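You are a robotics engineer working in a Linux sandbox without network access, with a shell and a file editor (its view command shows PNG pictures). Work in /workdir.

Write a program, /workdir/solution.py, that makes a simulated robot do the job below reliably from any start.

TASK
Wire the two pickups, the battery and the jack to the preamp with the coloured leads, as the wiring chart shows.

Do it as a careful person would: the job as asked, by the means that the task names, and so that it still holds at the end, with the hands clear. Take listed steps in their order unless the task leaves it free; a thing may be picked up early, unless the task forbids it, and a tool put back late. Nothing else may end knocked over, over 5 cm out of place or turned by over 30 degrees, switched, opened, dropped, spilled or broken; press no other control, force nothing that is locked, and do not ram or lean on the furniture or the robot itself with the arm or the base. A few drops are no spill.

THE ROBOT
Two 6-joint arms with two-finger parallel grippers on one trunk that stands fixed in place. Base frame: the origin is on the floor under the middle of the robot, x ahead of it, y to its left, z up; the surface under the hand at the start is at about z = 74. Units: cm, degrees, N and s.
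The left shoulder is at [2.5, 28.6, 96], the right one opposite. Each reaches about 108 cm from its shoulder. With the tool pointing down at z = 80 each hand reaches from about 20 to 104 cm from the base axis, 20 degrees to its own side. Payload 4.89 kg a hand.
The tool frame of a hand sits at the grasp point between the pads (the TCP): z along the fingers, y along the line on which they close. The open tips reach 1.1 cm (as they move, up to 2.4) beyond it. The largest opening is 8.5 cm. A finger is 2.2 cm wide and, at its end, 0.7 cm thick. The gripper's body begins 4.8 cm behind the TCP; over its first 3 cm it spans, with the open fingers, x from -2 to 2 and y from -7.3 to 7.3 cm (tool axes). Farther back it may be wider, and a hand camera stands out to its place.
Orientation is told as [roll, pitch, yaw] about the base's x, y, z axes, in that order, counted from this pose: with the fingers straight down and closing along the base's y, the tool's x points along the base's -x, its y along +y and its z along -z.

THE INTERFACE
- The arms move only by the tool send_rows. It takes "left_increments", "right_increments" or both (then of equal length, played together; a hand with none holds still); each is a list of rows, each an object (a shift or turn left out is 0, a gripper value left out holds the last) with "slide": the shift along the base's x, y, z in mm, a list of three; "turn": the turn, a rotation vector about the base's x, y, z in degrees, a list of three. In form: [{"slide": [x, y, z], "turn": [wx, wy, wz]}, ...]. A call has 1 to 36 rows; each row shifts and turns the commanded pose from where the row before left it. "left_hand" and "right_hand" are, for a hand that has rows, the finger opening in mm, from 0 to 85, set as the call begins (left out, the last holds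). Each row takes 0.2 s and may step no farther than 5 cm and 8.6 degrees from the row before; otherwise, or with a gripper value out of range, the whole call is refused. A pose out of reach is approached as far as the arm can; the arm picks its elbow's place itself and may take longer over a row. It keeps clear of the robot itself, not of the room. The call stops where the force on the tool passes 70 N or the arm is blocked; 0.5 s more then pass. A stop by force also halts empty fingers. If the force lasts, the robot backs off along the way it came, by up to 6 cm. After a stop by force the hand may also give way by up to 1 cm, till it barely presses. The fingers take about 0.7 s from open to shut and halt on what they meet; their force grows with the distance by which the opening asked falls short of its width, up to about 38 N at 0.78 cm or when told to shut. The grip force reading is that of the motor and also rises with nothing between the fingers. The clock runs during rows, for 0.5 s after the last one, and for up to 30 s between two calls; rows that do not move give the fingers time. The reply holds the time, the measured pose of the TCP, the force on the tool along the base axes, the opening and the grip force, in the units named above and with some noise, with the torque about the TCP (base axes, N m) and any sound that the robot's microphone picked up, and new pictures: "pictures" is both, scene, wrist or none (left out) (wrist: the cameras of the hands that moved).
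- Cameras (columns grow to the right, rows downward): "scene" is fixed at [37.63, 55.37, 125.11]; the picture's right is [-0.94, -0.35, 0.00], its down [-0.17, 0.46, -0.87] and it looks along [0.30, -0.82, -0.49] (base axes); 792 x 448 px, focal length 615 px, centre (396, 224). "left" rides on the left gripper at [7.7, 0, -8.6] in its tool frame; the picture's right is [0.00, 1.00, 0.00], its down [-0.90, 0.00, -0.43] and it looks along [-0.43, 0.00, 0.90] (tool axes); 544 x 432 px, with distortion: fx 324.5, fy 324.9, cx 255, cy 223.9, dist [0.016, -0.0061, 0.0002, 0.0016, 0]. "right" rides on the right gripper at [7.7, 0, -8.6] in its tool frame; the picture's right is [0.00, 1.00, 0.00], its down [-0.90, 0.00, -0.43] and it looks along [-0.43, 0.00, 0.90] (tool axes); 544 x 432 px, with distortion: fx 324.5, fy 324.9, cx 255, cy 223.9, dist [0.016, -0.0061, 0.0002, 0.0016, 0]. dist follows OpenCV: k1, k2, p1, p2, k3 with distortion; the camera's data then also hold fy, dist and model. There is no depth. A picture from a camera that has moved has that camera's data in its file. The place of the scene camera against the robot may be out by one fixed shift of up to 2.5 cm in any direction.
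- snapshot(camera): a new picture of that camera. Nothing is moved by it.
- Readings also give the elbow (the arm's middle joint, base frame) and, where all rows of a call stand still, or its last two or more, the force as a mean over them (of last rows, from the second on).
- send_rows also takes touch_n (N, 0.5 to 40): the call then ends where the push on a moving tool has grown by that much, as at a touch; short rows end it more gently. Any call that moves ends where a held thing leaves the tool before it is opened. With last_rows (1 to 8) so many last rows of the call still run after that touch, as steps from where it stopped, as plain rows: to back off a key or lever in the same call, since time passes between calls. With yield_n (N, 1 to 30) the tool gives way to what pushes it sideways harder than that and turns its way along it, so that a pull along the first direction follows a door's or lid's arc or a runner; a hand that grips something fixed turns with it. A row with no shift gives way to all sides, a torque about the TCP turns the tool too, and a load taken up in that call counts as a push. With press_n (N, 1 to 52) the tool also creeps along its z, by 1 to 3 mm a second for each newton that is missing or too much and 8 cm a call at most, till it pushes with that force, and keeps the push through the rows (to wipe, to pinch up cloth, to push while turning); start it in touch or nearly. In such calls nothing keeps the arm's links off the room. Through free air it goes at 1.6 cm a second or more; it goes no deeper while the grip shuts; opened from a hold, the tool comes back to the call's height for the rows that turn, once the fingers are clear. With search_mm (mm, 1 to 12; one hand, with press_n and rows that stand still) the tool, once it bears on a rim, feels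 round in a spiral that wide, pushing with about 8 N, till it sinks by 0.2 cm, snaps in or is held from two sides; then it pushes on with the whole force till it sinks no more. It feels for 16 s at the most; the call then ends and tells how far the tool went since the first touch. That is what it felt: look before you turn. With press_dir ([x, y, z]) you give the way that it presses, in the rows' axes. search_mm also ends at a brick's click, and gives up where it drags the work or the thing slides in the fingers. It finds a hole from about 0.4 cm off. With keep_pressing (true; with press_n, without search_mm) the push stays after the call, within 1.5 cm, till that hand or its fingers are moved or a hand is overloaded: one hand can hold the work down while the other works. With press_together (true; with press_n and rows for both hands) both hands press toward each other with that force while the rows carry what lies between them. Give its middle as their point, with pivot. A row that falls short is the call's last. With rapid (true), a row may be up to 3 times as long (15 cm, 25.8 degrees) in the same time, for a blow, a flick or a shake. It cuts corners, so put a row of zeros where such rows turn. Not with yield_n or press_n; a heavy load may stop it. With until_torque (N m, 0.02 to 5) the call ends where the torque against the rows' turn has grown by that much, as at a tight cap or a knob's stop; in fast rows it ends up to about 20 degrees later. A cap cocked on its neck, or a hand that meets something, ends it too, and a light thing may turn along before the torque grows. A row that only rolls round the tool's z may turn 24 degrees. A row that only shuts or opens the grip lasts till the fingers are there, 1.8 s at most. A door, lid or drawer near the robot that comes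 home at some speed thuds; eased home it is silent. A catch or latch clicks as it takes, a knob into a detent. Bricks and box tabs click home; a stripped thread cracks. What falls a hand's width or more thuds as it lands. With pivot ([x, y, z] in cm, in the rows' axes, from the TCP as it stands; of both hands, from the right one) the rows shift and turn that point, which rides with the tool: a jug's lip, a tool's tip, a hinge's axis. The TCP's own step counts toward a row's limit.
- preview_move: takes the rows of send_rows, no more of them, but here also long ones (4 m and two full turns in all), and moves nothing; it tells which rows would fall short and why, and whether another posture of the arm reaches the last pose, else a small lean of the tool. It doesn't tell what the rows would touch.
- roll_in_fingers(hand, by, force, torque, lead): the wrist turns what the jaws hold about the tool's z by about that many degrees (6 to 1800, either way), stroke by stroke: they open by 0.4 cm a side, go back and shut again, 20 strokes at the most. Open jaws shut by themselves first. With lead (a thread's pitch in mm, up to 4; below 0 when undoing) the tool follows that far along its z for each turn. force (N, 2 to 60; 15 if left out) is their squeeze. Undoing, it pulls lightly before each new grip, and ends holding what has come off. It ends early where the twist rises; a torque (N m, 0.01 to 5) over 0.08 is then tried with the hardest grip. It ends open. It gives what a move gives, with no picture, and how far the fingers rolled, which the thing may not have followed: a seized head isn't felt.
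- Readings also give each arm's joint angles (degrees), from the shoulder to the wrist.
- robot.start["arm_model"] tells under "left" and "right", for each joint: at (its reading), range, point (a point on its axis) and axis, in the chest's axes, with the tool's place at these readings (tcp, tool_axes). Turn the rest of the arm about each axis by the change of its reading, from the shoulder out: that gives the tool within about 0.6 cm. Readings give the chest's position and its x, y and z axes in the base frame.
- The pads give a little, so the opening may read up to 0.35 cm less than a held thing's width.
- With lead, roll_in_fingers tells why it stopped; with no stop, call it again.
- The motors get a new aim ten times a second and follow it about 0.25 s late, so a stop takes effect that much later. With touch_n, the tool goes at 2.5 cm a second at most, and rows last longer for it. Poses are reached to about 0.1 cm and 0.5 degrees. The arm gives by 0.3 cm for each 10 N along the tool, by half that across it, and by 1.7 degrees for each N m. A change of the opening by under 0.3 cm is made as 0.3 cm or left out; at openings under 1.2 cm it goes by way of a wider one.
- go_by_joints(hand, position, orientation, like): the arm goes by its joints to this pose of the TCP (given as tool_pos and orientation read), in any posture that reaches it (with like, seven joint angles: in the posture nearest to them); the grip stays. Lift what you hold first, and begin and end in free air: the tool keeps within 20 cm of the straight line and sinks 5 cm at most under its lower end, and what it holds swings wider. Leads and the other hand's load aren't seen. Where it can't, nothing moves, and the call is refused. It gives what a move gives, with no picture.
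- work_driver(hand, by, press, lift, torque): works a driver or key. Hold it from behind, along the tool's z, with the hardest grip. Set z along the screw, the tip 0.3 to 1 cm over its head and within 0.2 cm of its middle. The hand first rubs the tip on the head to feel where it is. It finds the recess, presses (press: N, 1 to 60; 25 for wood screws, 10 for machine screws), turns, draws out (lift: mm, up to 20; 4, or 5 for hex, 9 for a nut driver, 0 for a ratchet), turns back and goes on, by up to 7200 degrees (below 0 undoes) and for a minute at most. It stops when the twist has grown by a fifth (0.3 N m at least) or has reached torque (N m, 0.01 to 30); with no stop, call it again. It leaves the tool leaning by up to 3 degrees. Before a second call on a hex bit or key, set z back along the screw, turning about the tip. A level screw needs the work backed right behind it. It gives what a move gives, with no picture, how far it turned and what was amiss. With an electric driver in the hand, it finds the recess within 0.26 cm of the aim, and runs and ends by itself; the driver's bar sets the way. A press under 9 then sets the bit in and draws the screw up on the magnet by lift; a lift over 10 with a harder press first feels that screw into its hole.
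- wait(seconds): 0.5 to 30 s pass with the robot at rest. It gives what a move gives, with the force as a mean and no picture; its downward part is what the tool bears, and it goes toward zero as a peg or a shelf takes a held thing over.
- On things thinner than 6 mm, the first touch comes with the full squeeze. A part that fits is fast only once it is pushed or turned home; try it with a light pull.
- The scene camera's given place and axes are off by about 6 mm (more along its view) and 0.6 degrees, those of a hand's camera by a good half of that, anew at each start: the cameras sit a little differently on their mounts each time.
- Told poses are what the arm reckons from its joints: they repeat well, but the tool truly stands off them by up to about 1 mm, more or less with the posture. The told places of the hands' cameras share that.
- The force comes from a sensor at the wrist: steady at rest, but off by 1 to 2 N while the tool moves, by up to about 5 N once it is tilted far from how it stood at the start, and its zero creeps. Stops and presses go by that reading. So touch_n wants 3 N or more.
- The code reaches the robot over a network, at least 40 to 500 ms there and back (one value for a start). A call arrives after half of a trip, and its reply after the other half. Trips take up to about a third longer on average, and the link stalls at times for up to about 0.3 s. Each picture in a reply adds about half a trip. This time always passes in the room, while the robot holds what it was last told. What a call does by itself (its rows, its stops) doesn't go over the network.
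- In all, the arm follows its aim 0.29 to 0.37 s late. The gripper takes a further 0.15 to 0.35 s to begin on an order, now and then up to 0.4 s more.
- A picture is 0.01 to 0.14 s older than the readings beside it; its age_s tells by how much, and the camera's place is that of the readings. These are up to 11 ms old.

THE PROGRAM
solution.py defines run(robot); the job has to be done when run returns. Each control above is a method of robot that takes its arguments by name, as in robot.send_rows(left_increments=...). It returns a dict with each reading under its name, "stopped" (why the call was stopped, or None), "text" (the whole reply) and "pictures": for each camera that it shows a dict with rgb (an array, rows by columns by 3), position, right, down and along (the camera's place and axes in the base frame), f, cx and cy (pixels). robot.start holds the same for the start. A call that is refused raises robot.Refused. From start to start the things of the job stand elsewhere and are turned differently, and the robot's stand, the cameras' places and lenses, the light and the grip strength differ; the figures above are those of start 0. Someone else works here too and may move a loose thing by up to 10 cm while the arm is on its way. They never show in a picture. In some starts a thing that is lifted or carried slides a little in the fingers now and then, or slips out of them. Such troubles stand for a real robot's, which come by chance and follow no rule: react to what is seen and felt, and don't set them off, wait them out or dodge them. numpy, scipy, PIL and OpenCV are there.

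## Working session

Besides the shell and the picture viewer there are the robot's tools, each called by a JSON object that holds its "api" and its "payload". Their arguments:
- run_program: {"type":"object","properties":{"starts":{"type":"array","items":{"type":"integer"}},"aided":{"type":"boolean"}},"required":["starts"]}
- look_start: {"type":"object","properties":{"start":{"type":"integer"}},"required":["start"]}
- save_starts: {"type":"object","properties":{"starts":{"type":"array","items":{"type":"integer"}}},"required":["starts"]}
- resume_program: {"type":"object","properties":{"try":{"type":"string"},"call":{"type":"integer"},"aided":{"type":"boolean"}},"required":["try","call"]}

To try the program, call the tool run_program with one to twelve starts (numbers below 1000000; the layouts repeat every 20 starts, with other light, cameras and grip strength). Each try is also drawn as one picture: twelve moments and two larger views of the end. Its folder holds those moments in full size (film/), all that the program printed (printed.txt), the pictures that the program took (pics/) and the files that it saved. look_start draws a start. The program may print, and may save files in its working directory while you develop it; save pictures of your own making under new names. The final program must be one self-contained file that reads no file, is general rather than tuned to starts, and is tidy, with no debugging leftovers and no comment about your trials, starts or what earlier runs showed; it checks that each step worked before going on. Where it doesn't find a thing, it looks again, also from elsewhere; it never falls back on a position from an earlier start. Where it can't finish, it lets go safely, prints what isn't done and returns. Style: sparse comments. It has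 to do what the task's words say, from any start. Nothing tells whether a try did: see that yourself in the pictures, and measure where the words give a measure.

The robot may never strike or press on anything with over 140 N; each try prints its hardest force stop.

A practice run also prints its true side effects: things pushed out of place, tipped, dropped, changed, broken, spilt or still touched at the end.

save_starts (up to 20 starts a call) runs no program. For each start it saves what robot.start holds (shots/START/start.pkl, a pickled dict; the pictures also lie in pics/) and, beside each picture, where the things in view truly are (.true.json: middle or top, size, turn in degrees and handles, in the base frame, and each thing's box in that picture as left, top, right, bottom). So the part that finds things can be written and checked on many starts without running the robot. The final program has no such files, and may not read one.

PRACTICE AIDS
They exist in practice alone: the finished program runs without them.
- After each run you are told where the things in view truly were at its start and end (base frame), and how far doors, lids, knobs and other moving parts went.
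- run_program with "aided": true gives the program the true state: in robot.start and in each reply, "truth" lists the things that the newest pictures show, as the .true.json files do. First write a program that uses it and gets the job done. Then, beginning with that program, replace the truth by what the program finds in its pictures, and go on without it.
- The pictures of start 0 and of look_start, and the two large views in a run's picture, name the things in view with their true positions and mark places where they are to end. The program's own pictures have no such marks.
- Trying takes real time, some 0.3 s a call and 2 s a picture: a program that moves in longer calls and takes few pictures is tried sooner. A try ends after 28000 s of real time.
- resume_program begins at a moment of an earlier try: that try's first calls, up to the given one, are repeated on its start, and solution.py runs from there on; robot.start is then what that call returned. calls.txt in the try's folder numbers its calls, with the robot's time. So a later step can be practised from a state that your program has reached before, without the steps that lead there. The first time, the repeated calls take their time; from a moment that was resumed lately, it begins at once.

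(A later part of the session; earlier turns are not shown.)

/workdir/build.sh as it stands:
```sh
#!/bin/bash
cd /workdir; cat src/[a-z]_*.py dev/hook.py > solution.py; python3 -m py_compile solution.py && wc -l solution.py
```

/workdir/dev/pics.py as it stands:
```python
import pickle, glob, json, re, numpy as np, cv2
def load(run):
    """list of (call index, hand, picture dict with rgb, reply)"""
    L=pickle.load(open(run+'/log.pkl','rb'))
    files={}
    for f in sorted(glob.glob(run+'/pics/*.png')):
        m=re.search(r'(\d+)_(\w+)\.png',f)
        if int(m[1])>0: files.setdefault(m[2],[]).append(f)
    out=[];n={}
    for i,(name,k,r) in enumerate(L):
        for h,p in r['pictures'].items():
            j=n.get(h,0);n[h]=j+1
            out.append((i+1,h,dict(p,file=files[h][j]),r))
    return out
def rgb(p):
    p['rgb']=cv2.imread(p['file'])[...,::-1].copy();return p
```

```bash
cd /workdir && cat src/e_job.py dev/hook.py
```

```text
TABLE = 74.0            # roughly; it is then measured
FINGER_REACH = 2.41     # from the TCP to the tips of nearly shut fingers
HANG = FINGER_REACH - BODY_RADIUS   # from the TCP down to a plug that was taken from the table
GRIP_AT = -0.5          # along the plug
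AJAR = 1.8              # opening with which the fingers come down and let go
CARRY = 9.5             # height of the TCP over the table while it carries
LOOP_DEPTH = 20.0       # how far in front of the sockets a connected lead can come to lie on a plug
PARKED = 23.5           # and how far in front of them plugs wait
BRINK = 28.0            # beyond which a plug may go over the bench's edge
SPREAD = 7.5            # between the plugs of a lead that was drawn back by its bend
MOST_STEPS = 30


@dataclass
class Grip:
    """A place to take hold of a loose end: its pose on the table, and how far it is behind the plug's middle."""
    end: End
    pose: np.ndarray
    back: float
    cost: float = 0.0
    forced: bool = False

    @property
    def colour(self):
        return self.end.colour

    @property
    def on_plug(self):
        return self.back < -BODY_BACK

    @property
    def widths(self):
        return 0.8 if self.on_plug else 0.08, 3.2 if self.forced else 1.15 if self.on_plug else 0.5


@dataclass
class Hold:
    """A grip in a hand, whether it was taken flat on the table, and the way that it has come."""
    arm: Arm
    grip: Grip
    level: bool
    trail: list = field(default_factory=list)


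class Job:
    def __init__(self, robot):
        self.arms = [Arm(robot, "left"), Arm(robot, "right")]
        self.arm = None
        self.board = None
        self.seated, self.firm = set(), set()
        self.failures = []
        self.idle = 0
        self.set_down = dict.fromkeys(WIRING, 0)

    # Poses

    def pose(self, x, y, z, yaw=0.0, tilt=0.0):
        return np.array([*self.board.to_base([x, y, z]), self.board.yaw + yaw, tilt])

    def over(self, arm, place, height):
        return arm.turned(np.array([*place[:2], self.board.table + height, place[3], 0]))

    def at_socket(self, name, depth):
        """The hand's pose with the pin of its plug that deep in the socket."""
        return self.pose(GRIP_AT - PIN_TIP + depth, SOCKETS[name][0], SOCKET_HEIGHT + HANG)

    def depth(self, arm):
        return self.board.to_board(arm.position)[0] + PIN_TIP - GRIP_AT

    def reaches(self, arm, place):
        return min(arm.margin(self.over(arm, place, height)) for height in (FINGER_REACH, CARRY)) > 0.3

    def arms_for(self, name):
        """The arms that can push a plug into the socket, the one at work first."""
        arms = [arm for arm in self.arms if arm.margin(self.at_socket(name, 2.5) + [0, 0, 3, 0, 0]) > 0]
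        return sorted(arms, key=lambda arm: arm is not self.arm) or [max(self.arms, key=lambda arm: arm.margin(self.at_socket(name, 0)))]

    def park(self, arm):
        rise = max(TABLE + 14 - arm.pose[2], 0)
        arm.move(arm.shifted([0, 0, rise]), np.array([38, 54 * arm.side, TABLE + 30, 0, 0]), opening=8.5)

    def use(self, arm):
        if self.arm is not arm:
            self.park(self.arms[arm is self.arms[0]])
            self.arm = arm
        return arm

    # Looking

    def survey(self):
        """Finds the board, and fits the mounts of both hands' cameras to its sockets."""
        for arm in self.arms[::-1]:
            self.use(arm)
            for x, y in ((62, 6 * arm.side), (54, 0), (68, 16 * arm.side), (62, -12 * arm.side)):
                view = arm.look(np.array([x, y, TABLE + 30, 0, 10]), opening=8.5)
                arm.camera.bench = np.median(view.rgb[60:200, 130:400], (0, 1))
                if self.board is None:
                    pose, score = find_board(View(view.picture, arm.camera), TABLE)
                    note("board", pose, score)
                    self.board = Board(pose) if score > 0.55 else None
                if self.board is not None:
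                    break
            else:
                return False
            bench = self.board.to_base(lattice(span(-14, -2, 0.5), span(-20, 20, 0.5), [0]))
            arm.camera.bench = np.median(view.sample(view.rgb, bench[view.sample(view.clear, bench) > 0.99]), 0)
            y, sighted = 4 * arm.side, False
            for pose in ((-9, y, 13, 0, 30), (-3.5, y, 7.5, 35, 12), (-3.5, y, 7.5, -35, 12), (-3, y, 7, 0, 28), (-5, y, 6.5, 0, 0)):
                count = self.board.sight(arm.look(arm.nearest(self.pose(*pose))), 1.0 if sighted else 1.6)
                sighted |= count > 0
                note("calib", arm.name, count, self.board.pose, arm.camera.mount)
        return len(self.board.sightings) > 1

    def look_over(self, poses):
        arm = self.arm
        poses = sorted((arm.nearest(self.pose(*pose)) for pose in poses), key=lambda pose: distance(pose, arm.pose))
        return [arm.look(pose, opening=8.5) for pose in poses]

    def look_at_socket(self, name):
        """How far the socket's plug stands out from home, or None if it has none."""
        arm = self.use(self.arms_for(name)[0])
        view = arm.look(arm.nearest(self.pose(-2.5, SOCKETS[name][0], 10.5)), opening=8.5)
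        seat = self.board.seat(name)
        gap = -body_shifts(view, COLOURS[name], seat)[0]
        shows = body_shows(view, COLOURS[name], ahead(seat, -max(gap, 0)))
        note("socket", name, shows, gap)
        return gap if shows else None

    def check_sockets(self, names):
        """Looks closely at the sockets and presses home what isn't. Tells whether all was as thought."""
        before = set(self.seated)
        for name in names:
            gap = self.look_at_socket(name)
            self.seated.discard(name)
            if gap is None:
                self.firm.discard(name)
            elif gap < 0.35 and name in self.firm:
                self.seated.add(name)
            else:
                self.press_home(name, gap)
                return False
        return self.seated == before

    def holds_true(self, hold):
        """Whether the plug sits in the fingers as it should, with no other cord."""
        arm, colour = hold.arm, hold.grip.colour
        if not (hold.grip.on_plug and hold.level and arm.width < 1.15):
            return False
        view = arm.view()
        pose = ahead(np.append(arm.position - HANG * UP, arm.pose[3]), -GRIP_AT)
        back, front = body_shifts(view, colour, pose)
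        foreign = body_cover(view, view.foreign(colour), pose)
        note("in hand", back, front, foreign)
        leeway = 1 + 0.25 * self.set_down[colour]
        return abs(back + front) < 0.7 * leeway and abs(front - back) < 0.22 * leeway and foreign < 0.1 * leeway

    # Taking up and putting down

    def failed(self, grip):
        return sum(other.colour == grip.colour and distance(other.pose, grip.pose) < 1.2 for other in self.failures)

    def beside_board(self, place):
        return self.board.to_board(placed(lattice([-1.2, 1.2], [-3.4, 3.4], [0]), place))[:, 0].max() > -0.3

    def grips(self, scene, end):
        """Ways to take the end: by its plug or, where that is hemmed in, by its cord."""
        plug = [Grip(end, ahead(end.plug, GRIP_AT), -GRIP_AT)] if end.seen else []
        return self.rank(scene, plug + [Grip(end, pose, index * CORD_STEP - BOOT_END, 1 + 0.05 * index)
                                        for index, pose in scene.free_cord[end] if index % 2])

    def bend_grips(self, scene, colour):
        grips = self.rank(scene, [Grip(end, pose, index * CORD_STEP - BOOT_END, 0.08 * (22 - index))
                                  for end in scene.ends[colour] for index, pose in scene.free_cord[end] if 17 <= index <= 22])
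        return [grip for grip in grips if grip.cost < 1.2]

    def rank(self, scene, grips):
        """The grips that can be made, the best first."""
        for grip in grips:
            grip.cost += 0.9 * self.failed(grip) + (0.6 if grip.on_plug else 3) * crowding(scene.views, grip.colour, grip.pose)
        return sorted((grip for grip in grips if not self.beside_board(grip.pose) and
                       any(self.reaches(arm, grip.pose) for arm in self.arms)), key=lambda grip: grip.cost)

    def refind(self, view, grip, reach):
        colour = grip.colour
        if grip.on_plug:
            plug = ahead(grip.pose, grip.back)
            plugs = find_plugs(view, colour, plug[:3] + lattice(span(-reach, reach, 0.3), span(-reach, reach, 0.3), [0]))
            if not plugs:
                return None
            _, plug = max(plugs, key=lambda item: item[0] - 0.15 * distance(item[1], plug) - abs(wrap(item[1][3] - plug[3])) / 500)
            return replace(grip, pose=ahead(plug, GRIP_AT))
        poses = np.array([[*point, grip.pose[3] + turn] for turn in span(-30, 30, 10)
                          for point in placed(lattice([0], span(-reach, reach, 0.1), [0]), grip.pose)])
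        start = poses[(cord_score(view, colour, poses) - 0.1 * distance(poses, grip.pose)).argmax()]
        pose, score = climb(lambda p: cord_score(view, colour, p), start, (0.04, 0.04, 0, 2.5), 2)
        return replace(grip, pose=pose) if score > 0.45 else None

    def look_closer(self, arm, grip):
        """The grip as seen from straight above and from the hand's place over it, and how crowded it is."""
        top = arm.look(arm.nearest(self.over(arm, ahead(grip.pose, 5.5), 11)), opening=8.5)
        first = self.refind(top, grip, 2.1)
        if first is None or not self.reaches(arm, first.pose):
            note("not refound", grip.colour, grip.back, grip.pose - self.board.pose)
            return None, 1.0
        near = arm.look(self.over(arm, first.pose, 8), opening=5)
        second = self.refind(near, first, 1.5)
        if second is None:
            note("not refound twice", grip.colour, grip.back, grip.pose - self.board.pose)
            return None, 1.0
        # What is raised off the table shows too far ahead in the slanting view.
        grip = second if distance(first.pose, second.pose) < 0.3 else first
        crowded = max(crowding([top, near], grip.colour, grip.pose, 0.85), self.beside_board(grip.pose))
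        note("closer", grip.colour, grip.back, grip.pose - self.board.pose, distance(first.pose, second.pose), crowded)
        return grip, crowded

    def take(self, grips, arms):
        """Makes the first of the grips that a closer look shows to be free, or that has been passed over too often."""
        for rough in grips[:3]:
            arm = self.use(next(arm for arm in arms + self.arms if self.reaches(arm, rough.pose)))
            grip, crowded = self.look_closer(arm, rough)
            if grip is None:
                self.failures.append(rough)
                break
            if crowded < 0.4 or self.failed(rough) >= 2 + 2 * grip.on_plug:
                return self.grasp(arm, replace(grip, forced=crowded >= 0.4))
            self.failures += [rough] * (1 + grip.on_plug)
        return None

    def lower(self, arm, place):
        """Down till the fingers touch; tells how high over the table that is."""
        if arm.move(self.over(arm, place, FINGER_REACH + 0.7), touch_n=4):
            arm.move(self.over(arm, place, FINGER_REACH - 0.6), speed=0.8, touch_n=4)
        return arm.position[2] - FINGER_REACH - self.board.table

    def grasp(self, arm, grip):
        wider = 0.9 * (self.failed(grip) % 3) * grip.forced
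        arm.move(self.over(arm, grip.pose, 7.5), opening=(AJAR if grip.on_plug else 1.4) + wider, rest=3)
        height = self.lower(arm, grip.pose)
        note("lowered", height)
        if height < 0.25 or height < 0.7 and not grip.forced:
            self.board.touches.append(self.board.table + height)
            self.board.fit()
        if height < 0.7:
            arm.grip(0)
            note("gripped", arm.width)
            if grip.widths[0] < arm.width < grip.widths[1]:
                return Hold(arm, grip, height < 0.25, [self.over(arm, grip.pose, FINGER_REACH + 1.5)])
        self.failures.append(grip)
        self.let_go(arm)
        return None

    def let_go(self, arm):
        arm.grip(max(AJAR, arm.width + 0.8) if arm.opening == 0 else arm.opening)
        top = arm.shifted([0, 0, max(self.board.table + CARRY + 1 - arm.pose[2], 0)])
        if not arm.move(top, touch_n=6):
            arm.grip(4)
            arm.move(top, touch_n=12)

    def carry(self, hold, pose, picture=False):
        """Tells whether the grip got there. If the lead snags, it is brought back and let go."""
        arm = hold.arm
        arrived = arm.move(pose, touch_n=7, picture=picture)
        held = arm.width > 0.6 * hold.grip.widths[0]
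        if arrived and held:
            hold.trail.append(pose)
            return True
        note("carry ended", held, arm.width, arm.force)
        if held:
            self.failures.append(hold.grip)
            arm.move(*hold.trail[::-1], touch_n=10)
            self.lower(arm, arm.pose)
        self.let_go(arm)
        return False

    def lift(self, hold):
        return self.carry(hold, self.over(hold.arm, hold.grip.pose, CARRY), picture=hold.grip.on_plug)

    def set_aside(self, scene, hold, wish, nearest, takers):
        """Lays the held end on bare bench near the wished place, no nearer to the sockets than told."""
        arm, grip, end = hold.arm, hold.grip, hold.grip.end
        turns = lattice(span(-27, -nearest, 0.75), span(-27, 27, 0.75), [0], span(-60, 60, 20))
        poses = np.column_stack([self.board.to_base(turns[:, :3]), turns[:, 3] + self.board.yaw])
        other, back = scene.other_plug(end), min(grip.back, 7)
        staying = [end.cord[len(end.cord) // 2:], placed(lattice([BOOT_END, PIN_TIP], [0], [0]), other)]
        along = np.r_[span(BOOT_END - 1, PIN_TIP - 0.5, 0.5), -back]
        points = placed(lattice(along, [0], [0]), poses)
        free, inside = scene.room(grip.colour, points, staying), scene.clearance(scene.off_bench, points)
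        tried = [failure.pose for failure in self.failures if failure.colour == grip.colour]
        costs = (-np.minimum(free.min(-1), 3.2) + 2 * np.maximum(2.2 - free.min(-1), 0) + 1.5 * np.maximum(2.5 - inside.min(-1), 0)
                 + 0.12 * distance(poses, wish) + 0.006 * np.abs(turns[:, 3])
                 + 0.5 * np.maximum(distance(poses, other) - 29, 0) + 0.4 * np.maximum(6 - distance(poses, other), 0)
                 + sum(0.5 * np.maximum(3 - distance(poses, pose), 0) for pose in tried))
        places = (ahead(pose, -back) for pose in poses[np.argsort(costs)]
                  if any(self.reaches(taker, ahead(pose, 3)) for taker in takers))
        place = next((place for place in places if self.reaches(arm, place)), grip.pose)
        note("aside", grip.colour, ahead(place, back) - self.board.pose)
        if self.carry(hold, self.over(arm, place, CARRY)):
            self.lower(arm, place)
            self.let_go(arm)

    def lane_for(self, scene, colour):
        """The pose at the front of the bench to which a U-shaped lead can be drawn without taking another along."""
        board, ends = self.board, scene.ends[colour]
        if sum(end.seen for end in ends) < 2 or distance(ends[0].plug, ends[1].plug) > 10 or \
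                scene.burden({colour}) > 0.3 or not self.bend_grips(scene, colour):
            return None
        start = scene.pose_of(colour)
        lanes = np.array([self.pose(-PARKED, y, 0)[:4] for y in span(-24, 24, 0.5)])
        lanes = lanes[np.abs(board.to_board(lanes[:, :3])[:, 1] - board.to_board(start[:3])[1]) < 9]
        free = scene.room(colour, placed(lattice(span(BOOT_END - 2, PIN_TIP, 0.5), [-SPREAD / 2, SPREAD / 2], [0]), lanes)).min(-1)
        sockets = np.mean([board.socket(name) for name in WIRING[colour]], 0)
        costs = -np.minimum(free, 3.5) + 0.03 * distance(lanes, sockets) + 0.01 * (distance(lanes, start) ** 2)
        pull = board.to_board(start[:3])[0] + PARKED
        exposed = [scene.outline(other) for other in scene.loose if other != colour and
                   max(-board.to_board(end.plug[:3])[0] for end in scene.ends[other]) + pull * (1 - 0.7 * scene.lies_on(colour, other)) > BRINK]
        shape = (scene.outline(colour) - start[:3]) @ heading(start[3])
        for index in np.argsort(costs):
            swept = placed(shape, np.linspace(start, lanes[index], 12)).reshape(-1, 1, 3)
            if free[index] > 1.2 and all(distance(swept, points).min() > 1.0 for points in exposed):
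                return lanes[index]
        return None

    def draw_back(self, scene, hold, lane):
        arm, grip, start = hold.arm, hold.grip, scene.pose_of(hold.grip.colour)
        place = np.append(placed((grip.pose[:3] - start[:3]) @ heading(start[3]), lane), grip.pose[3] + lane[3] - start[3])
        note("draw", grip.colour, lane - self.board.pose, start - self.board.pose)
        if self.carry(hold, hold.trail[0]) and self.carry(hold, arm.nearest(self.over(arm, place, FINGER_REACH + 1.5))):
            self.let_go(arm)

    # Plugging in

    def push(self, arm, force):
        arm.move(arm.shifted(heading(self.board.yaw) @ [2.5, 0, 0]), speed=0.8, touch_n=force)
        note("pushed", force, self.depth(arm))
        return arm.clicked

    def push_home(self, arm, forces):
        """Pushes ever harder till the plug snaps in, then takes the load off."""
        clicked = arm.clicked or any(self.push(arm, force) for force in forces)
        arm.move(np.r_[arm.position, arm.pose[3:]], rest=2)
        return clicked or arm.clicked

    def insert(self, hold, name):
        """Tells whether the hand is rid of the plug; if not, it is back at carrying height."""
        arm = hold.arm
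        before = self.at_socket(name, -1.2)
        above = self.over(arm, before, CARRY)
        if not (self.carry(hold, above) and self.carry(hold, before, picture=True)):
            return True
        if self.holds_true(hold):
            found = self.board.find_socket(arm.view(), name, 0.4)
            shift = np.zeros(5) if found is None else np.r_[0.7 * (found - self.board.socket(name)), 0, 0]
            arm.move(self.at_socket(name, -0.5) + shift, speed=3, rest=1)
            arm.move(self.at_socket(name, 0.8) + shift, speed=1, touch_n=6)
            note("entered", name, shift[:3], self.depth(arm))
            if self.depth(arm) < 0.55:
                arm.move(rest=10, press_n=24, search_mm=4, press_dir=heading(self.board.yaw)[:, 0].tolist())
                note("searched", self.depth(arm))
            if arm.clicked or self.depth(arm) > 0.55:
                if self.push_home(arm, (22, 32)):
                    self.firm.add(name)
                    self.seated.add(name)
                self.let_go(arm)
                return True
            if not arm.move(before, touch_n=8):
                self.let_go(arm)
                return True
        return not self.carry(hold, above)

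    def press_home(self, name, gap):
        """Pushes a plug that stands out of its socket on its shoulder, so that it can't slide in the fingers."""
        arm = self.arm
        pose = self.pose(BODY_BACK - BODY_FRONT - gap - 1.3, SOCKETS[name][0], SOCKET_HEIGHT + HANG)
        arm.move(self.over(arm, pose, CARRY), opening=AJAR, rest=3)
        if arm.move(pose, touch_n=4):
            arm.grip(0)
            note("regripped", arm.width)
            if arm.width > 0.4:
                self.push_home(arm, (22, 40))
                self.firm.add(name)
        self.let_go(arm)

    # Choosing what to do

    def in_the_way(self, scene, colour):
        """The other leads' loose ends on the half of the bench where this lead comes to lie."""
        side = np.sign(sum(SOCKETS[name][0] for name in WIRING[colour]))
        ends = [end for other, ends in scene.ends.items() if other != colour for end in ends if end.seen]
        places = [self.board.to_board(end.plug[:3]) for end in ends]
        return [end for end, (x, y, _) in zip(ends, places) if x > -LOOP_DEPTH and -2 < side * y < 28 and self.grips(scene, end)]

    def clear_away(self, scene, ends):
        """Moves a lead, or else one of its ends, to the front of the bench."""
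        lanes = {colour: self.lane_for(scene, colour) for colour in {end.colour for end in ends}}
        end = min(ends, key=lambda end: (lanes[end.colour] is None) * (1 + self.grips(scene, end)[0].cost) +
                  2 * scene.burden({end.colour}) - 0.005 * lead_span(end.colour))
        lane = lanes[end.colour]
        hold = self.take(self.grips(scene, end) if lane is None else self.bend_grips(scene, end.colour), [self.arm])
        if hold is None:
            return
        if lane is not None:
            self.draw_back(scene, hold, lane)
        elif self.lift(hold):
            y = self.board.to_board(end.cord[10, :3])[1] + (len(scene.open[end.colour]) == 2 and scene.side(end))
            self.set_aside(scene, hold, self.pose(-PARKED, y, 0), PARKED, self.arms)

    def socket_for(self, scene, end):
        """The socket that leaves the lead untwisted."""
        names = scene.open[end.colour]
        return names[0] if len(names) == 1 else max(names, key=lambda name: scene.side(end) * SOCKETS[name][0])

    def connect(self, scene, colour):
        def cost(end):
            name, other, grips = self.socket_for(scene, end), scene.other_plug(end), self.grips(scene, end)
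            crosses = len(scene.open[colour]) == 2 and \
                scene.side(end) * leftward(other - end.middle, self.board.seat(name) - other) < 0
            out_of_reach = not any(self.reaches(arm, end.plug) for arm in self.arms_for(name))
            return (2 * grips[0].cost if grips else 99) + 0.7 * crosses + 1.2 * out_of_reach

        end = min(scene.ends[colour], key=cost)
        name = self.socket_for(scene, end)
        arms = self.arms_for(name)
        note("connect", colour, name)
        hold = self.take(self.grips(scene, end), arms)
        if hold is None or not self.lift(hold):
            return
        if not (hold.arm in arms and self.holds_true(hold) and self.insert(hold, name)):
            self.set_aside(scene, hold, self.pose(-12, SOCKETS[name][0], 0), 9, arms)
            self.set_down[colour] += hold.grip.on_plug

    def urgency(self, scene, colour):
        """Least first: a lead that is begun, has a clear place, lies on top, is an inner one and lies near its sockets."""
        way = min(distance(end.plug, self.board.socket(name)) for end in scene.ends[colour] for name in scene.open[colour])
        ends = self.in_the_way(scene, colour)
        first = {end.colour for end in ends}
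        moves = sum(1 if self.lane_for(scene, other) is not None else 0.5 + 0.5 * sum(end.colour == other for end in ends) for other in first)
        return (10 * len(scene.open[colour]) + moves + 0.5 * (scene.burden(first) + scene.burden(first | {colour})) +
                0.01 * lead_span(colour) + 0.02 * way)

    def step(self):
        """Does the next thing, and tells whether the job is done."""
        views = self.look_over([(-21, 14, 34), (-21, -13, 34)])
        filled = {name for name, colour in COLOURS.items() if any(body_shows(view, colour, self.board.seat(name)) for view in views)}
        if not self.check_sockets(sorted(filled ^ self.seated)):
            return False
        if len(self.seated) == len(SOCKETS):
            return self.check_sockets(sorted(SOCKETS, key=lambda name: -self.arm.side * SOCKETS[name][0]))
        scene = Scene(self.board, views, self.seated)
        if any(sum(end.seen for end in scene.ends[colour]) < len(scene.open[colour]) for colour in scene.ends):
            scene = Scene(self.board, views + self.look_over([(-24, 0, 24), (-9, 12, 22), (-9, -12, 22)]), self.seated)
        note_scene(self, scene)
        self.idle = 0 if scene.loose else self.idle + 1
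        if scene.loose:
            colour = min(scene.loose, key=lambda colour: self.urgency(scene, colour))
            ends = self.in_the_way(scene, colour)
            if ends:
                self.clear_away(scene, ends)
            else:
                self.connect(scene, colour)
        return False

    def run(self):
        done = self.survey() and any(self.step() for _ in range(MOST_STEPS) if self.idle < 3)
        self.park(self.arm)
        if done:
            print("All four leads are connected.")
        else:
            print("Not done: no plug is home in", ", ".join(name for name in SOCKETS if name not in self.seated))


def run(robot):
    Job(robot).run()


import pickle as _pickle, traceback as _tb
_state = {"robot": None}
def note(*items):
    r = _state["robot"]
    def f(x):
        if isinstance(x, np.ndarray): return str(np.round(x.astype(float), 2).tolist()).replace(", ", ",")
        if isinstance(x, (float, np.floating)): return f"{x:.2f}"
        return str(x).replace(", ", ",")
    with open("notes.txt", "a") as out: print(f"[{len(r.log)} {r.clock:.0f}s]", *map(f, items), file=out)
def note_scene(job, scene):
    r = _state["robot"]; b = job.board
    note("SCENE", *[f"{c[0].upper()}" + "".join("(%.0f,%.0f,%.0f%s)" % (*(e.plug - b.pose)[:2], wrap(e.plug[3]), "" if e.seen else "?") for e in es) + ("b%.1f" % scene.burden({c}) if es else "") for c, es in scene.ends.items()])
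    _state.setdefault("scenes", []).append(dict(call=len(r.log), board=b.pose, cams={a.name: (a.camera.mount, a.camera.bench) for a in job.arms}, seated=set(job.seated), ends={c: [(e.plug, e.cord, e.seen) for e in es] for c, es in scene.ends.items()}))
class _Spy:
    def __init__(s, robot):
        s.robot, s.log, s.clock, s.pics = robot, [], 0, 0
        s.start, s.Refused = robot.start, robot.Refused
    def __getattr__(s, name):
        def call(**k):
            r = getattr(s.robot, name)(**k)
            c = dict(r); c["pictures"] = {n: {a: b for a, b in p.items() if a != "rgb"} for n, p in (r.get("pictures") or {}).items()}
            s.pics += len(c["pictures"])
            s.log.append((name, k, c)); s.clock = r.get("clock", s.clock)
            odd = [l for l in r["text"].split("\n") if l.startswith("heard") or "out of reach" in l]
            if r.get("stopped") and "changed by as much" not in r["stopped"]: odd.append(r["stopped"][:150])
            if odd: note("   *", *odd)
            return r
        return call
_run = run
def run(robot):
    spy = _state["robot"] = _Spy(robot)
    try: _run(spy)
    except Exception: print(_tb.format_exc())
    finally:
        _pickle.dump(spy.log, open("log.pkl", "wb")); _pickle.dump(_state.get("scenes"), open("scenes.pkl", "wb"))
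        print(len(spy.log), "calls", spy.pics, "pictures", len(_state.get("scenes", [])), "scenes")
```

```bash
cd /workdir && ./build.sh && (nohup bash -c 'while true; do echo "$(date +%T) $(free -m | awk "/Mem/{print \$3}") $(ps -eo rss,cmd --sort=-rss | sed -n 2p | cut -c1-80)"; sleep 20; done' > tmp/mem.log 2>&1 &) ; sleep 1; cat tmp/mem.log; cat dev/scenes.py dev/replay.py
```

```text
1191 solution.py
"""dev/scenes.py RUN [first last]: rectified overviews with the found ends"""
import sys; sys.path.insert(0,'/workdir/dev')
from pics import *
exec(open('solution.py').read().split('import pickle as _pickle')[0])
run=sys.argv[1];S=pickle.load(open(run+'/scenes.pkl','rb'));P=load(run)
a,b=(int(sys.argv[2]),int(sys.argv[3])) if len(sys.argv)>2 else (0,20)
ims=[]
for k,s in list(enumerate(S))[a:b]:
    B=Board(s['board']);vs=[]
    for i,h,p,r in [q for q in P if q[0]<=s['call'] and q[3].get(q[1]+'_tool_pos',[0,0,0])[2]>103][-2:]:
        c=Camera();c.mount,c.bench=s['cams'][h];vs.append(View(rgb(p),c))
    vs.sort(key=lambda v:-v.pose()[0][1]);sc=6
    G=B.to_base(grid(span(-37,4,1/sc)[::-1],span(-34,42,1/sc)[::-1],[.25])[:,:,0])
    L,R=[v.sample(v.rgb,G) for v in vs];m=(vs[0].sample(vs[0].clear,G)>.99)&((G[...,1]>B.pose[1])|(vs[1].sample(vs[1].clear,G)<.99))
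    im=np.where(m[...,None],L,R).clip(0,255).astype(np.uint8)[...,::-1].copy()
    for c,es in s['ends'].items():
        for plug,cord,seen in es:
            q=B.to_board(plug[:3]);cv2.circle(im,(int((42-q[1])*sc),int((4-q[0])*sc)),13,(255,255,255) if seen else (255,0,255),1)
    cv2.putText(im,f"{k}: call {s['call']}",(4,im.shape[0]-5),0,.5,(255,0,255));ims.append(im)
while len(ims)%4: ims.append(ims[0]*0)
cv2.imwrite('tmp/m.png',np.vstack([np.hstack(ims[k:k+4]) for k in range(0,len(ims),4)]))
"""dev/replay.py RUN [k ...]: plans again on the overviews of a run"""
import sys,time; sys.path.insert(0,'/workdir/dev')
from pics import *
exec(open('solution.py').read().split('import pickle as _pickle')[0])
def note(*a): print('   ',*[np.round(x,1) if isinstance(x,(np.ndarray,float)) else x for x in a])
def job_at(run,k,P=None):
    S=pickle.load(open(run+'/scenes.pkl','rb'));P=P or load(run);s=S[k]
    st=pickle.load(open(f"shots/{int(run.split('start')[1])%60}/start.pkl",'rb'))
    class Rb: start=st
    J=Job(Rb);J.board=Board(s['board']);J.seated=set(s['seated']);vs=[]
    Q=[q for q in P if q[0]<=s['call']]
    n=2 if Q[-1][3].get(Q[-1][1]+'_tool_pos',[0,0,200])[2]>103 else 5
    for i,h,p,r in Q[-n:]:
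        c=Camera();c.mount,c.bench=s['cams'][h];vs.append(View(rgb(p),c))
    J.arm=J.arms[h=='right']
    return J,Scene(J.board,vs,J.seated)
if __name__=='__main__':
  for run in sys.argv[1].split(','):
    for k in map(int,sys.argv[2:]):
        t0=time.time();J,sc=job_at(run,k);b=J.board;t1=time.time()
        print(run,k,*[f"{c[0].upper()}" + "".join("(%.0f,%.0f,%.0f%s)" % (*(e.plug - b.pose)[:2], wrap(e.plug[3]), "" if e.seen else "?") for e in es) + ("b%.1f u%.2f L%s" % (sc.burden({c}),J.urgency(sc,c),(lambda l:'-' if l is None else round(b.to_board(l[:3])[1]))(J.lane_for(sc,c))) if es else "") for c, es in sc.ends.items()], '%.1f+%.1fs'%(t1-t0,time.time()-t1))
```

{"api": "run_program", "payload": {"starts": [60,61,62,66,67,72,73,78], "aided": true}}

```text
start 60: the program ran to its end; ended at 680 s after 214 calls; force stops 0; side effects: none; picture: runs/015_start60/film.png
truly, at the start (base frame, cm): green lead middle [58.4, -33.2, 74.2]; green plug middle [66.9, -25.9, 74.5], turned -62.0 degrees; green plug middle [69.2, -30.1, 74.5], turned -62.0 degrees; red lead middle [55.3, -16.5, 74.2]; red plug middle [66.3, -14.6, 74.5], turned -93.0 degrees; red plug middle [66.1, -19.4, 74.5], turned -93.0 degrees; yellow lead middle [48.1, 4.0, 74.2]; yellow plug middle [59.1, 5.9, 74.5], turned -93.0 degrees; yellow plug middle [58.8, 1.0, 74.5], turned -93.0 degrees; blue lead middle [60.7, 4.9, 74.2]; blue plug middle [71.7, 6.7, 74.5], turned -93.0 degrees; blue plug middle [71.5, 2.0, 74.5], turned -93.0 degrees; knurled ring nut middle [62.4, 23.5, 75.8], turned 90.0 degrees; knurled ring nut middle [66.8, 23.5, 75.8], turned 90.0 degrees; brass washer middle [62.4, 29.1, 75.7], turned 90.0 degrees; knurled ring nut middle [71.2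, 23.5, 75.8], turned 90.0 degrees
truly, at the end (base frame, cm): green lead middle [64.7, -0.6, 75.7]; green plug middle [75.4, 3.5, 77.3], turned -90.0 degrees; green plug middle [75.4, -4.9, 77.3], turned -91.0 degrees; red lead middle [65.8, 2.2, 75.6]; red plug middle [75.4, 12.5, 77.3], turned -90.0 degrees; red plug middle [75.4, -8.3, 77.3], turned -90.0 degrees; yellow lead middle [69.8, -22.8, 76.3]; yellow plug middle [75.4, -11.7, 77.3], turned -90.0 degrees; yellow plug middle [75.4, -32.2, 77.3], turned -90.0 degrees; blue lead middle [64.6, -19.5, 75.8]; blue plug middle [75.4, -15.1, 77.3], turned -90.0 degrees; blue plug middle [75.4, -23.5, 77.3], turned -90.0 degrees; brass base plate middle [58.3, -76.5, 76.6], turned -90.0 degrees; brass washer middle [62.4, 29.1, 75.7], turned 90.0 degrees
All four leads are connected.
214 calls 99 pictures 10 scenes

start 61: the program ran to its end; ended at 1265 s after 409 calls; force stops 0; side effects: none; picture: runs/015_start61/film.png
truly, at the start (base frame, cm): green lead middle [44.3, -10.5, 74.3]; green plug middle [55.6, -11.5, 74.6], turned -109.0 degrees; green plug middle [53.9, -16.3, 74.5], turned -108.0 degrees; red lead middle [51.8, -8.6, 74.3]; red plug middle [61.4, -2.8, 74.5], turned -72.0 degrees; red plug middle [63.0, -7.4, 74.5], turned -71.0 degrees; yellow lead middle [52.4, 24.3, 74.2]; yellow plug middle [63.2, 21.3, 74.5], turned -118.0 degrees; yellow plug middle [60.9, 17.1, 74.5], turned -118.0 degrees; blue lead middle [50.3, 4.3, 74.2]; blue plug middle [60.9, 7.9, 74.5], turned -84.0 degrees; blue plug middle [61.4, 3.2, 74.5], turned -84.0 degrees; knurled ring nut middle [57.4, 33.5, 75.8], turned 90.0 degrees; knurled ring nut middle [61.8, 33.5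, 75.8], turned 90.0 degrees; brass washer middle [57.4, 39.1, 75.7], turned 90.0 degrees; knurled ring nut middle [66.2, 33.5, 75.8], turned 90.0 degrees
truly, at the end (base frame, cm): green lead middle [61.7, 9.8, 76.8]; green plug middle [70.4, 13.5, 77.3], turned -89.0 degrees; green plug middle [70.4, 5.1, 77.3], turned -90.0 degrees; red lead middle [61.1, 17.1, 76.6]; red plug middle [60.7, 19.2, 74.5], turned 94.0 degrees; red plug middle [70.3, 22.5, 77.3], turned -90.0 degrees; yellow lead middle [36.5, 19.1, 73.0]; yellow plug middle [47.0, 24.3, 74.5], turned -78.0 degrees; yellow plug middle [47.0, 17.2, 74.5], turned -79.0 degrees; blue lead middle [59.6, -9.4, 75.7]; blue plug middle [70.4, -13.5, 77.3], turned -90.0 degrees; brass base plate middle [53.3, -66.5, 76.6], turned -90.0 degrees; alnico bar middle [60.8, -66.5, 75.8], turned -90.0 degrees
Not done: no plug is home in jack, preamp OUT, preamp 9 V
409 calls 173 pictures 30 scenes

start 62: the program ran to its end; ended at 611 s after 206 calls; force stops 0; side effects: none; picture: runs/015_start62/film.png
truly, at the start (base frame, cm): green lead middle [57.2, -7.7, 74.2]; green plug middle [68.4, -7.0, 74.5], turned -99.0 degrees; green plug middle [67.7, -11.7, 74.5], turned -99.0 degrees; red lead middle [59.6, 5.9, 74.2]; red plug middle [70.2, 9.2, 74.5], turned -85.0 degrees; red plug middle [70.7, 4.4, 74.5], turned -85.0 degrees; yellow lead middle [50.7, 23.6, 74.3]; yellow plug middle [62.2, 25.3, 74.5], turned -95.0 degrees; yellow plug middle [61.0, 19.9, 74.5], turned -91.0 degrees; blue lead middle [60.2, 19.3, 74.2]; blue plug middle [71.1, 21.6, 74.5], turned -91.0 degrees; blue plug middle [71.2, 16.8, 74.5], turned -90.0 degrees; knurled ring nut middle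 [62.4, 43.5, 75.8], turned 90.0 degrees; knurled ring nut middle [66.8, 43.5, 75.8], turned 90.0 degrees; brass washer middle [62.4, 49.1, 75.7], turned 90.0 degrees; brass washer middle [66.8, 49.1, 75.7], turned 90.0 degrees
truly, at the end (base frame, cm): green lead middle [64.6, 19.5, 75.7]; green plug middle [75.4, 23.5, 77.3], turned -90.0 degrees; green plug middle [75.4, 15.1, 77.3], turned -90.0 degrees; red lead middle [65.8, 22.1, 75.6]; red plug middle [75.4, 32.5, 77.3], turned -90.0 degrees; red plug middle [75.4, 11.7, 77.3], turned -90.0 degrees; yellow lead middle [66.2, -0.9, 75.8]; yellow plug middle [75.4, 8.3, 77.3], turned -90.0 degrees; yellow plug middle [75.4, -12.2, 77.3], turned -90.0 degrees; blue lead middle [64.6, 0.5, 75.7]; blue plug middle [75.4, 4.9, 77.3], turned -90.0 degrees; blue plug middle [75.4, -3.5, 77.3], turned -90.0 degrees; brass base plate middle [58.3, -56.5, 76.6], turned -90.0 degrees; alnico bar middle [65.8, -56.5, 75.8], turned -90.0 degrees
All four leads are connected.
206 calls 84 pictures 11 scenes

start 66: the program ran to its end; ended at 691 s after 205 calls; force stops 0; side effects: none; picture: runs/015_start66/film.png
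truly, at the start (base frame, cm): green lead middle [55.0, -19.4, 74.2]; green plug middle [64.6, -13.6, 74.5], turned -71.0 degrees; green plug middle [66.1, -18.2, 74.5], turned -71.0 degrees; red lead middle [59.7, -0.8, 74.2]; red plug middle [71.7, -2.2, 74.5], turned -105.0 degrees; red plug middle [68.5, -5.3, 74.5], turned -94.0 degrees; yellow lead middle [57.2, 18.1, 74.2]; yellow plug middle [68.2, 16.7, 74.5], turned -110.0 degrees; yellow plug middle [66.6, 12.2, 74.5], turned -110.0 degrees; blue lead middle [60.1, 4.0, 74.4]; blue plug middle [70.4, 7.9, 74.5], turned -80.0 degrees; blue plug middle [71.3, 3.8, 74.5], turned -85.0 degrees; knurled ring nut middle [66.8, 33.5, 75.8], turned 90.0 degrees; knurled ring nut middle [62.4, 33.5, 75.8], turned 90.0 degrees; knurled ring nut middle [71.2, 33.5, 75.8], turned 90.0 degrees; hex jack nut middle [75.6, 33.5, 75.8], turned 90.0 degrees
truly, at the end (base frame, cm): green lead middle [64.6, 9.5, 75.7]; green plug middle [75.4, 13.5, 77.3], turned -90.0 degrees; green plug middle [75.4, 5.1, 77.3], turned -90.0 degrees; red lead middle [65.8, 12.1, 75.6]; red plug middle [75.4, 22.5, 77.3], turned -90.0 degrees; red plug middle [75.3, 1.7, 77.3], turned -90.0 degrees; yellow lead middle [65.7, -11.9, 75.9]; yellow plug middle [75.4, -1.7, 77.3], turned -90.0 degrees; yellow plug middle [75.3, -22.2, 77.3], turned -90.0 degrees; blue lead middle [64.7, -8.5, 75.6]; blue plug middle [75.4, -5.1, 77.3], turned -90.0 degrees; blue plug middle [75.4, -13.5, 77.3], turned -90.0 degrees; brass base plate middle [58.3, -66.5, 76.6], turned -90.0 degrees; brass washer middle [62.4, 39.1, 75.7], turned 90.0 degrees; alnico bar middle [65.8, -66.5, 75.8], turned -90.0 degrees; knurled ring nut middle [62.4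, 33.5, 75.8], turned 90.0 degrees
All four leads are connected.
205 calls 84 pictures 11 scenes

start 67: the program ran to its end; ended at 752 s after 239 calls; force stops 0; side effects: wr blue lead a on the floor; picture: runs/015_start67/film.png
truly, at the start (base frame, cm): green lead middle [59.6, -6.9, 74.2]; green plug middle [70.4, -10.0, 74.5], turned -119.0 degrees; green plug middle [68.1, -14.2, 74.5], turned -119.0 degrees; red lead middle [58.1, 11.2, 74.3]; red plug middle [68.4, 7.0, 74.5], turned -122.0 degrees; red plug middle [65.8, 2.9, 74.5], turned -126.0 degrees; yellow lead middle [48.4, 22.7, 74.2]; yellow plug middle [59.2, 25.5, 74.5], turned -88.0 degrees; yellow plug middle [59.4, 20.8, 74.5], turned -88.0 degrees; blue lead middle [59.2, 17.4, 74.3]; blue plug middle [69.8, 21.2, 74.5], turned -81.0 degrees; blue plug middle [70.4, 16.5, 74.5], turned -86.0 degrees; knurled ring nut middle [62.4, 43.5, 75.8], turned 90.0 degrees; knurled ring nut middle [66.8, 43.5, 75.8], turned 90.0 degrees; brass washer middle [62.4, 49.1, 75.7], turned 90.0 degrees; brass washer middle [66.8, 49.1, 75.7], turned 90.0 degrees
truly, at the end (base frame, cm): green lead middle [64.7, 19.4, 75.6]; green plug middle [75.4, 23.5, 77.3], turned -90.0 degrees; green plug middle [75.4, 15.1, 77.3], turned -90.0 degrees; red lead middle [66.1, 23.1, 76.7]; red plug middle [75.4, 32.5, 77.3], turned -90.0 degrees; red plug middle [75.4, 11.7, 77.3], turned -90.0 degrees; yellow lead middle [65.8, -2.0, 75.6]; yellow plug middle [75.4, 8.3, 77.3], turned -90.0 degrees; yellow plug middle [75.4, -12.2, 77.3], turned -91.0 degrees; brass base plate middle [58.3, -56.5, 76.6], turned -90.0 degrees; alnico bar middle [65.8, -56.5, 75.8], turned -90.0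 degrees
Not done: no plug is home in bridge pickup, preamp BRIDGE
239 calls 108 pictures 15 scenes

start 72: the program ran to its end; ended at 646 s after 214 calls; force stops 0; side effects: none; picture: runs/015_start72/film.png
truly, at the start (base frame, cm): green lead middle [63.6, -32.4, 74.2]; green plug middle [72.9, -26.1, 74.5], turned -68.0 degrees; green plug middle [74.7, -30.5, 74.5], turned -68.0 degrees; red lead middle [66.2, -13.0, 74.4]; red plug middle [77.2, -11.8, 74.5], turned -97.0 degrees; red plug middle [76.6, -16.6, 74.5], turned -97.0 degrees; yellow lead middle [60.2, 11.1, 74.2]; yellow plug middle [70.8, 7.6, 74.5], turned -120.0 degrees; yellow plug middle [68.4, 3.5, 74.5], turned -120.0 degrees; blue lead middle [57.9, -14.2, 74.2]; blue plug middle [68.6, -10.9, 74.5], turned -85.0 degrees; blue plug middle [69.0, -15.7, 74.5], turned -85.0 degrees; knurled ring nut middle [67.4, 23.5, 75.8], turned 90.0 degrees; knurled ring nut middle [71.8, 23.5, 75.8], turned 90.0 degrees; brass washer middle [67.4, 29.1, 75.7], turned 90.0 degrees; brass washer middle [71.8, 29.1, 75.7], turned 90.0 degrees
truly, at the end (base frame, cm): green lead middle [69.7, -0.3, 75.7]; green plug middle [80.4, 3.5, 77.3], turned -90.0 degrees; green plug middle [80.4, -4.9, 77.3], turned -90.0 degrees; red lead middle [70.8, 2.1, 75.5]; red plug middle [80.4, -8.3, 77.3], turned -90.0 degrees; yellow lead middle [70.8, -22.1, 75.6]; yellow plug middle [80.4, -11.7, 77.3], turned -90.0 degrees; yellow plug middle [80.3, -32.2, 77.3], turned -90.0 degrees; blue lead middle [69.6, -19.3, 75.7]; blue plug middle [80.4, -15.1, 77.3], turned -90.0 degrees; blue plug middle [80.4, -23.5, 77.3], turned -90.0 degrees; brass base plate middle [63.3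, -76.5, 76.6], turned -90.0 degrees
All four leads are connected.
214 calls 86 pictures 11 scenes

start 73: the program ran to its end; ended at 680 s after 229 calls; force stops 0; side effects: none; picture: runs/015_start73/film.png
truly, at the start (base frame, cm): green lead middle [60.1, -9.7, 74.2]; green plug middle [70.6, -12.6, 74.5], turned -117.0 degrees; green plug middle [69.2, -16.4, 74.5], turned -115.0 degrees; red lead middle [62.5, 1.2, 74.5]; red plug middle [73.3, 0.6, 74.5], turned 95.0 degrees; red plug middle [70.9, -4.3, 74.5], turned 43.0 degrees; yellow lead middle [61.6, 22.1, 74.2]; yellow plug middle [72.8, 22.9, 74.5], turned -98.0 degrees; yellow plug middle [72.1, 18.1, 74.5], turned -98.0 degrees; blue lead middle [64.7, 5.1, 74.2]; blue plug middle [75.4, 8.5, 74.5], turned -85.0 degrees; blue plug middle [75.9, 3.7, 74.5], turned -85.0 degrees; knurled ring nut middle [67.4, 38.5, 75.8], turned 90.0 degrees; knurled ring nut middle [71.8, 38.5, 75.8], turned 90.0 degrees; brass washer middle [67.4, 44.1, 75.7], turned 90.0 degrees
truly, at the end (base frame, cm): green lead middle [69.6, 14.5, 75.8]; green plug middle [80.4, 18.5, 77.3], turned -90.0 degrees; green plug middle [80.3, 10.1, 77.3], turned -91.0 degrees; red lead middle [71.0, 17.4, 75.7]; red plug middle [80.4, 27.5, 77.3], turned -90.0 degrees; red plug middle [80.4, 6.7, 77.3], turned -90.0 degrees; yellow lead middle [70.7, -6.9, 76.0]; yellow plug middle [80.4, 3.4, 77.3], turned -91.0 degrees; yellow plug middle [80.4, -17.2, 77.3], turned -90.0 degrees; blue lead middle [69.6, -4.4, 75.6]; blue plug middle [80.4, -0.1, 77.3], turned -90.0 degrees; blue plug middle [80.2, -8.5, 77.3], turned -90.0 degrees; brass base plate middle [63.3, -61.5, 76.6], turned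 -90.0 degrees; alnico bar middle [70.8, -61.5, 75.8], turned -90.0 degrees
All four leads are connected.
229 calls 91 pictures 12 scenes

start 78: the program ran to its end; ended at 539 s after 187 calls; force stops 0; side effects: none; picture: runs/015_start78/film.png
truly, at the start (base frame, cm): green lead middle [57.8, -3.7, 74.4]; green plug middle [69.0, -4.9, 74.5], turned -105.0 degrees; green plug middle [67.5, -9.4, 74.5], turned -108.0 degrees; red lead middle [58.4, 2.4, 74.2]; red plug middle [68.0, 8.1, 74.5], turned -72.0 degrees; red plug middle [69.5, 3.6, 74.5], turned -75.0 degrees; yellow lead middle [51.8, 26.3, 74.2]; yellow plug middle [62.9, 27.7, 74.5], turned -95.0 degrees; yellow plug middle [62.5, 23.0, 74.5], turned -95.0 degrees; blue lead middle [55.9, 17.5, 74.2]; blue plug middle [67.1, 17.1, 74.5], turned -104.0 degrees; blue plug middle [65.9, 12.5, 74.5], turned -104.0 degrees; knurled ring nut middle [62.4, 43.5, 75.8], turned 90.0 degrees; knurled ring nut middle [66.8, 43.5, 75.8], turned 90.0 degrees; brass washer middle [62.4, 49.1, 75.7], turned 90.0 degrees; knurled ring nut middle [71.2, 43.5, 75.8], turned 90.0 degrees
truly, at the end (base frame, cm): green lead middle [64.7, 20.0, 75.7]; green plug middle [75.4, 23.5, 77.3], turned -90.0 degrees; green plug middle [75.4, 15.1, 77.3], turned -90.0 degrees; red lead middle [65.8, 22.1, 75.6]; red plug middle [75.2, 32.5, 77.3], turned -90.0 degrees; red plug middle [75.4, 11.7, 77.3], turned -90.0 degrees; yellow lead middle [65.7, -1.9, 76.0]; yellow plug middle [75.4, 8.3, 77.3], turned -90.0 degrees; yellow plug middle [75.4, -12.2, 77.3], turned -90.0 degrees; blue lead middle [64.6, 0.5, 75.6]; blue plug middle [75.3, 4.9, 77.3], turned -90.0 degrees; blue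 plug middle [75.4, -3.5, 77.3], turned -90.0 degrees; brass base plate middle [58.3, -56.5, 76.6], turned -90.0 degrees; brass washer middle [62.4, 49.1, 75.7], turned 90.0 degrees; knurled ring nut middle [62.4, 43.5, 75.8], turned 90.0 degrees; alnico bar middle [65.8, -56.5, 75.8], turned -90.0 degrees
All four leads are connected.
187 calls 78 pictures 10 scenes
```

```bash
cd /workdir; sort -k2 -n tmp/mem.log | tail -2; cat runs/015_start67/notes.txt | grep -v calib | cut -c1-220; python3 dev/scenes.py runs/015_start67 0 16
```

```text
[2 4s] board [77.38,9.88,74.0,-0.25] 0.78
[16 45s] SCENE R(-8,-3,-31)(-11,-7,-38)b0.0 G(-8,-24,-29)(-6,-20,-28)b0.0 B(-7,11,9)(-6,7,4)b0.5 Y(-17,16,2)(-17,11,5)b0.0
[18 54s] closer red 17.50 [-22.14,6.52,0.25,6.43] 0.10 0.00
[21 61s] lowered -0.01
[22 63s] gripped 0.27
[22 63s] draw red [-23.48,-4.13,0.0,0.0] [-9.42,-5.04,0.5,-34.74]
[28 84s] SCENE R(-25,-5,8)(-26,-1,12)b0.5 G(-8,-24,-28)(-6,-20,-29)b0.0 B(-29,0,51)(-30,2,49)b0.0 Y(-17,16,4)(-17,11,5)b0.0
[30 92s] closer yellow 0.50 [-17.81,15.51,0.5,3.43] 0.10 0.00
[33 98s] lowered -0.00
[34 100s] gripped 0.99
[35 104s] aside yellow [-24.99,16.36,0.0,0.0]
[42 124s] SCENE R(-25,-5,5)(-26,-1,12)b1.0 G(-8,-24,-29)(-6,-20,-29)b0.0 B(-28,0,59)(-30,2,49)b0.0 Y(-25,17,4)(-19,11,5)b0.0
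[44 132s] closer yellow 0.50 [-19.21,11.15,0.5,3.43] 0.09 0.00
[47 139s] lowered -0.01
[48 141s] gripped 0.99
[49 145s] aside yellow [-24.25,8.12,0.0,0.0]
[56 165s] SCENE R(-25,-5,5)(-26,-1,12)b1.0 G(-6,-20,-28)(-8,-24,-29)b0.0 B(-28,0,50)(-30,2,49)b0.0 Y(-25,18,30)(-24,8,1)b0.0
[56 165s] connect green neck pickup
[58 173s] closer green 0.50 [-6.57,-19.83,0.5,-27.82] 0.04 0.00
[61 179s] lowered 0.00
[62 181s] gripped 0.99
[63 185s] in hand -0.09 -0.06 0.00
[65 202s] in hand -0.12 -0.09 0.00
[67 206s] entered neck pickup [-0.0,0.01,-0.0] 0.75
[68 209s]    * heard: snap
[68 209s] pushed 22 1.59
[73 220s] SCENE R(-25,-5,5)(-26,-1,12)b1.0 G(-10,-14,-76)b0.0 B(-30,2,49)(-28,0,50)b0.0 Y(-25,18,30)(-24,8,1)b0.0
[73 220s] connect green preamp NECK
[75 228s] closer green 0.50 [-10.07,-13.34,0.5,-74.07] 0.11 0.00
[78 235s] lowered -0.02
[79 237s] gripped 0.99
[80 241s] in hand -0.03 -0.09 0.00
[82 253s] in hand -0.06 0.00 0.00
[84 256s] entered preamp NECK [-0.0,0.0,-0.02] 0.53
[85 269s]    * stopped in row 10 (left hand): it sank and bears again,or is held from two sides; the commanded pose is now the measured one
[85 269s] searched 1.33
[86 271s] pushed 22 1.42
[87 274s]    * heard: snap
[87 274s] pushed 32 1.98
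[92 286s] SCENE R(-25,-5,6)(-26,-1,12)b0.0 B(-30,2,44)(-28,0,50)b1.0 Y(-25,18,30)(-24,8,0)b0.0
[92 286s] connect red preamp 9 V
[94 293s] closer red 0.50 [-25.1,-4.95,0.5,5.93] 0.04 0.00
[97 299s] lowered -0.01
[98 301s] gripped 0.99
[99 305s] in hand -0.03 0.03 0.00
[100 315s]    * heard: thud,thud,thud,thud
[101 318s] in hand -0.03 0.03 0.00
[103 321s] entered preamp 9 V [-0.0,0.01,-0.03] 0.69
[104 324s]    * heard: snap
[104 324s] pushed 22 1.55
[112 344s] SCENE R(-36,4,138?)b0.0 B Y(-25,18,30)(-24,8,1)b0.0
[112 344s] connect red battery
[115 358s] closer red 7.75 [-29.16,0.51,0.25,174.75] 0.12 0.00
[118 364s] lowered 0.00
[119 366s] gripped 0.24
[120 370s] aside red [-12.12,21.68,0.0,0.0]
[121 379s] carry ended True 0.24 [3.8,-2.1,-0.4]
[131 417s] SCENE R(-35,4,159?)b0.0 B Y(-26,18,29)(-24,8,12)b1.0
[131 417s] connect red battery
[133 427s] closer red 7.75 [-27.93,0.78,0.25,162.75] 0.08 0.00
[136 434s] lowered 0.02
[137 435s] gripped 0.24
[138 439s] aside red [-12.12,21.68,0.0,0.0]
[139 448s] carry ended True 0.24 [4.4,-2.9,-1.1]
[149 484s] SCENE R(-30,7,170)b1.0 B Y(-21,9,30)(-30,20,70)b0.0
[149 484s] connect red battery
[151 494s] closer red 0.50 [-29.23,7.52,0.5,165.93] 0.04 0.00
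[154 501s] lowered 0.04
[155 503s] gripped 0.96
[156 507s] aside red [-13.6,18.67,0.0,0.0]
[166 541s] SCENE R(-13,19,30)b0.0 B Y(-30,20,70)(-21,9,30)b0.0
[166 541s] connect red battery
[169 555s] closer red 0.50 [-13.99,18.5,0.5,29.68] 0.04 0.00
[172 561s] lowered 0.01
[173 563s] gripped 0.99
[174 567s] in hand -0.15 -0.15 0.00
[176 575s] in hand -0.12 -0.12 0.00
[178 579s] entered battery [-0.0,0.01,0.02] 0.61
[179 582s] pushed 22 1.43
[180 585s]    * heard: snap
[180 585s] pushed 32 2.08
[188 604s] SCENE B Y(-21,9,29)(-30,20,69)b0.0
[188 604s] connect yellow jack
[190 610s] closer yellow 0.50 [-21.63,8.97,0.5,29.68] 0.15 0.00
[193 617s] lowered -0.01
[194 619s] gripped 0.99
[195 623s] in hand -0.09 -0.12 0.00
[197 641s] in hand -0.15 -0.18 0.00
[199 644s] entered jack [0.0,0.0,0.0] 0.59
[200 648s]    * heard: snap
[200 648s] pushed 22 1.41
[208 667s] SCENE B Y(-23,2,105)b0.0
[208 667s] connect yellow preamp OUT
[210 674s] closer yellow 0.50 [-22.62,1.23,0.5,107.18] 0.08 0.00
[213 680s] lowered -0.03
[214 682s] gripped 0.99
[215 686s] in hand -0.15 -0.18 0.00
[217 698s] in hand -0.18 -0.21 0.00
[219 701s] entered preamp OUT [0.0,-0.0,-0.04] 0.74
[220 704s]    * heard: snap
[220 704s] pushed 22 1.63
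[228 723s] SCENE B
[233 735s] SCENE B
[238 747s] SCENE B
```

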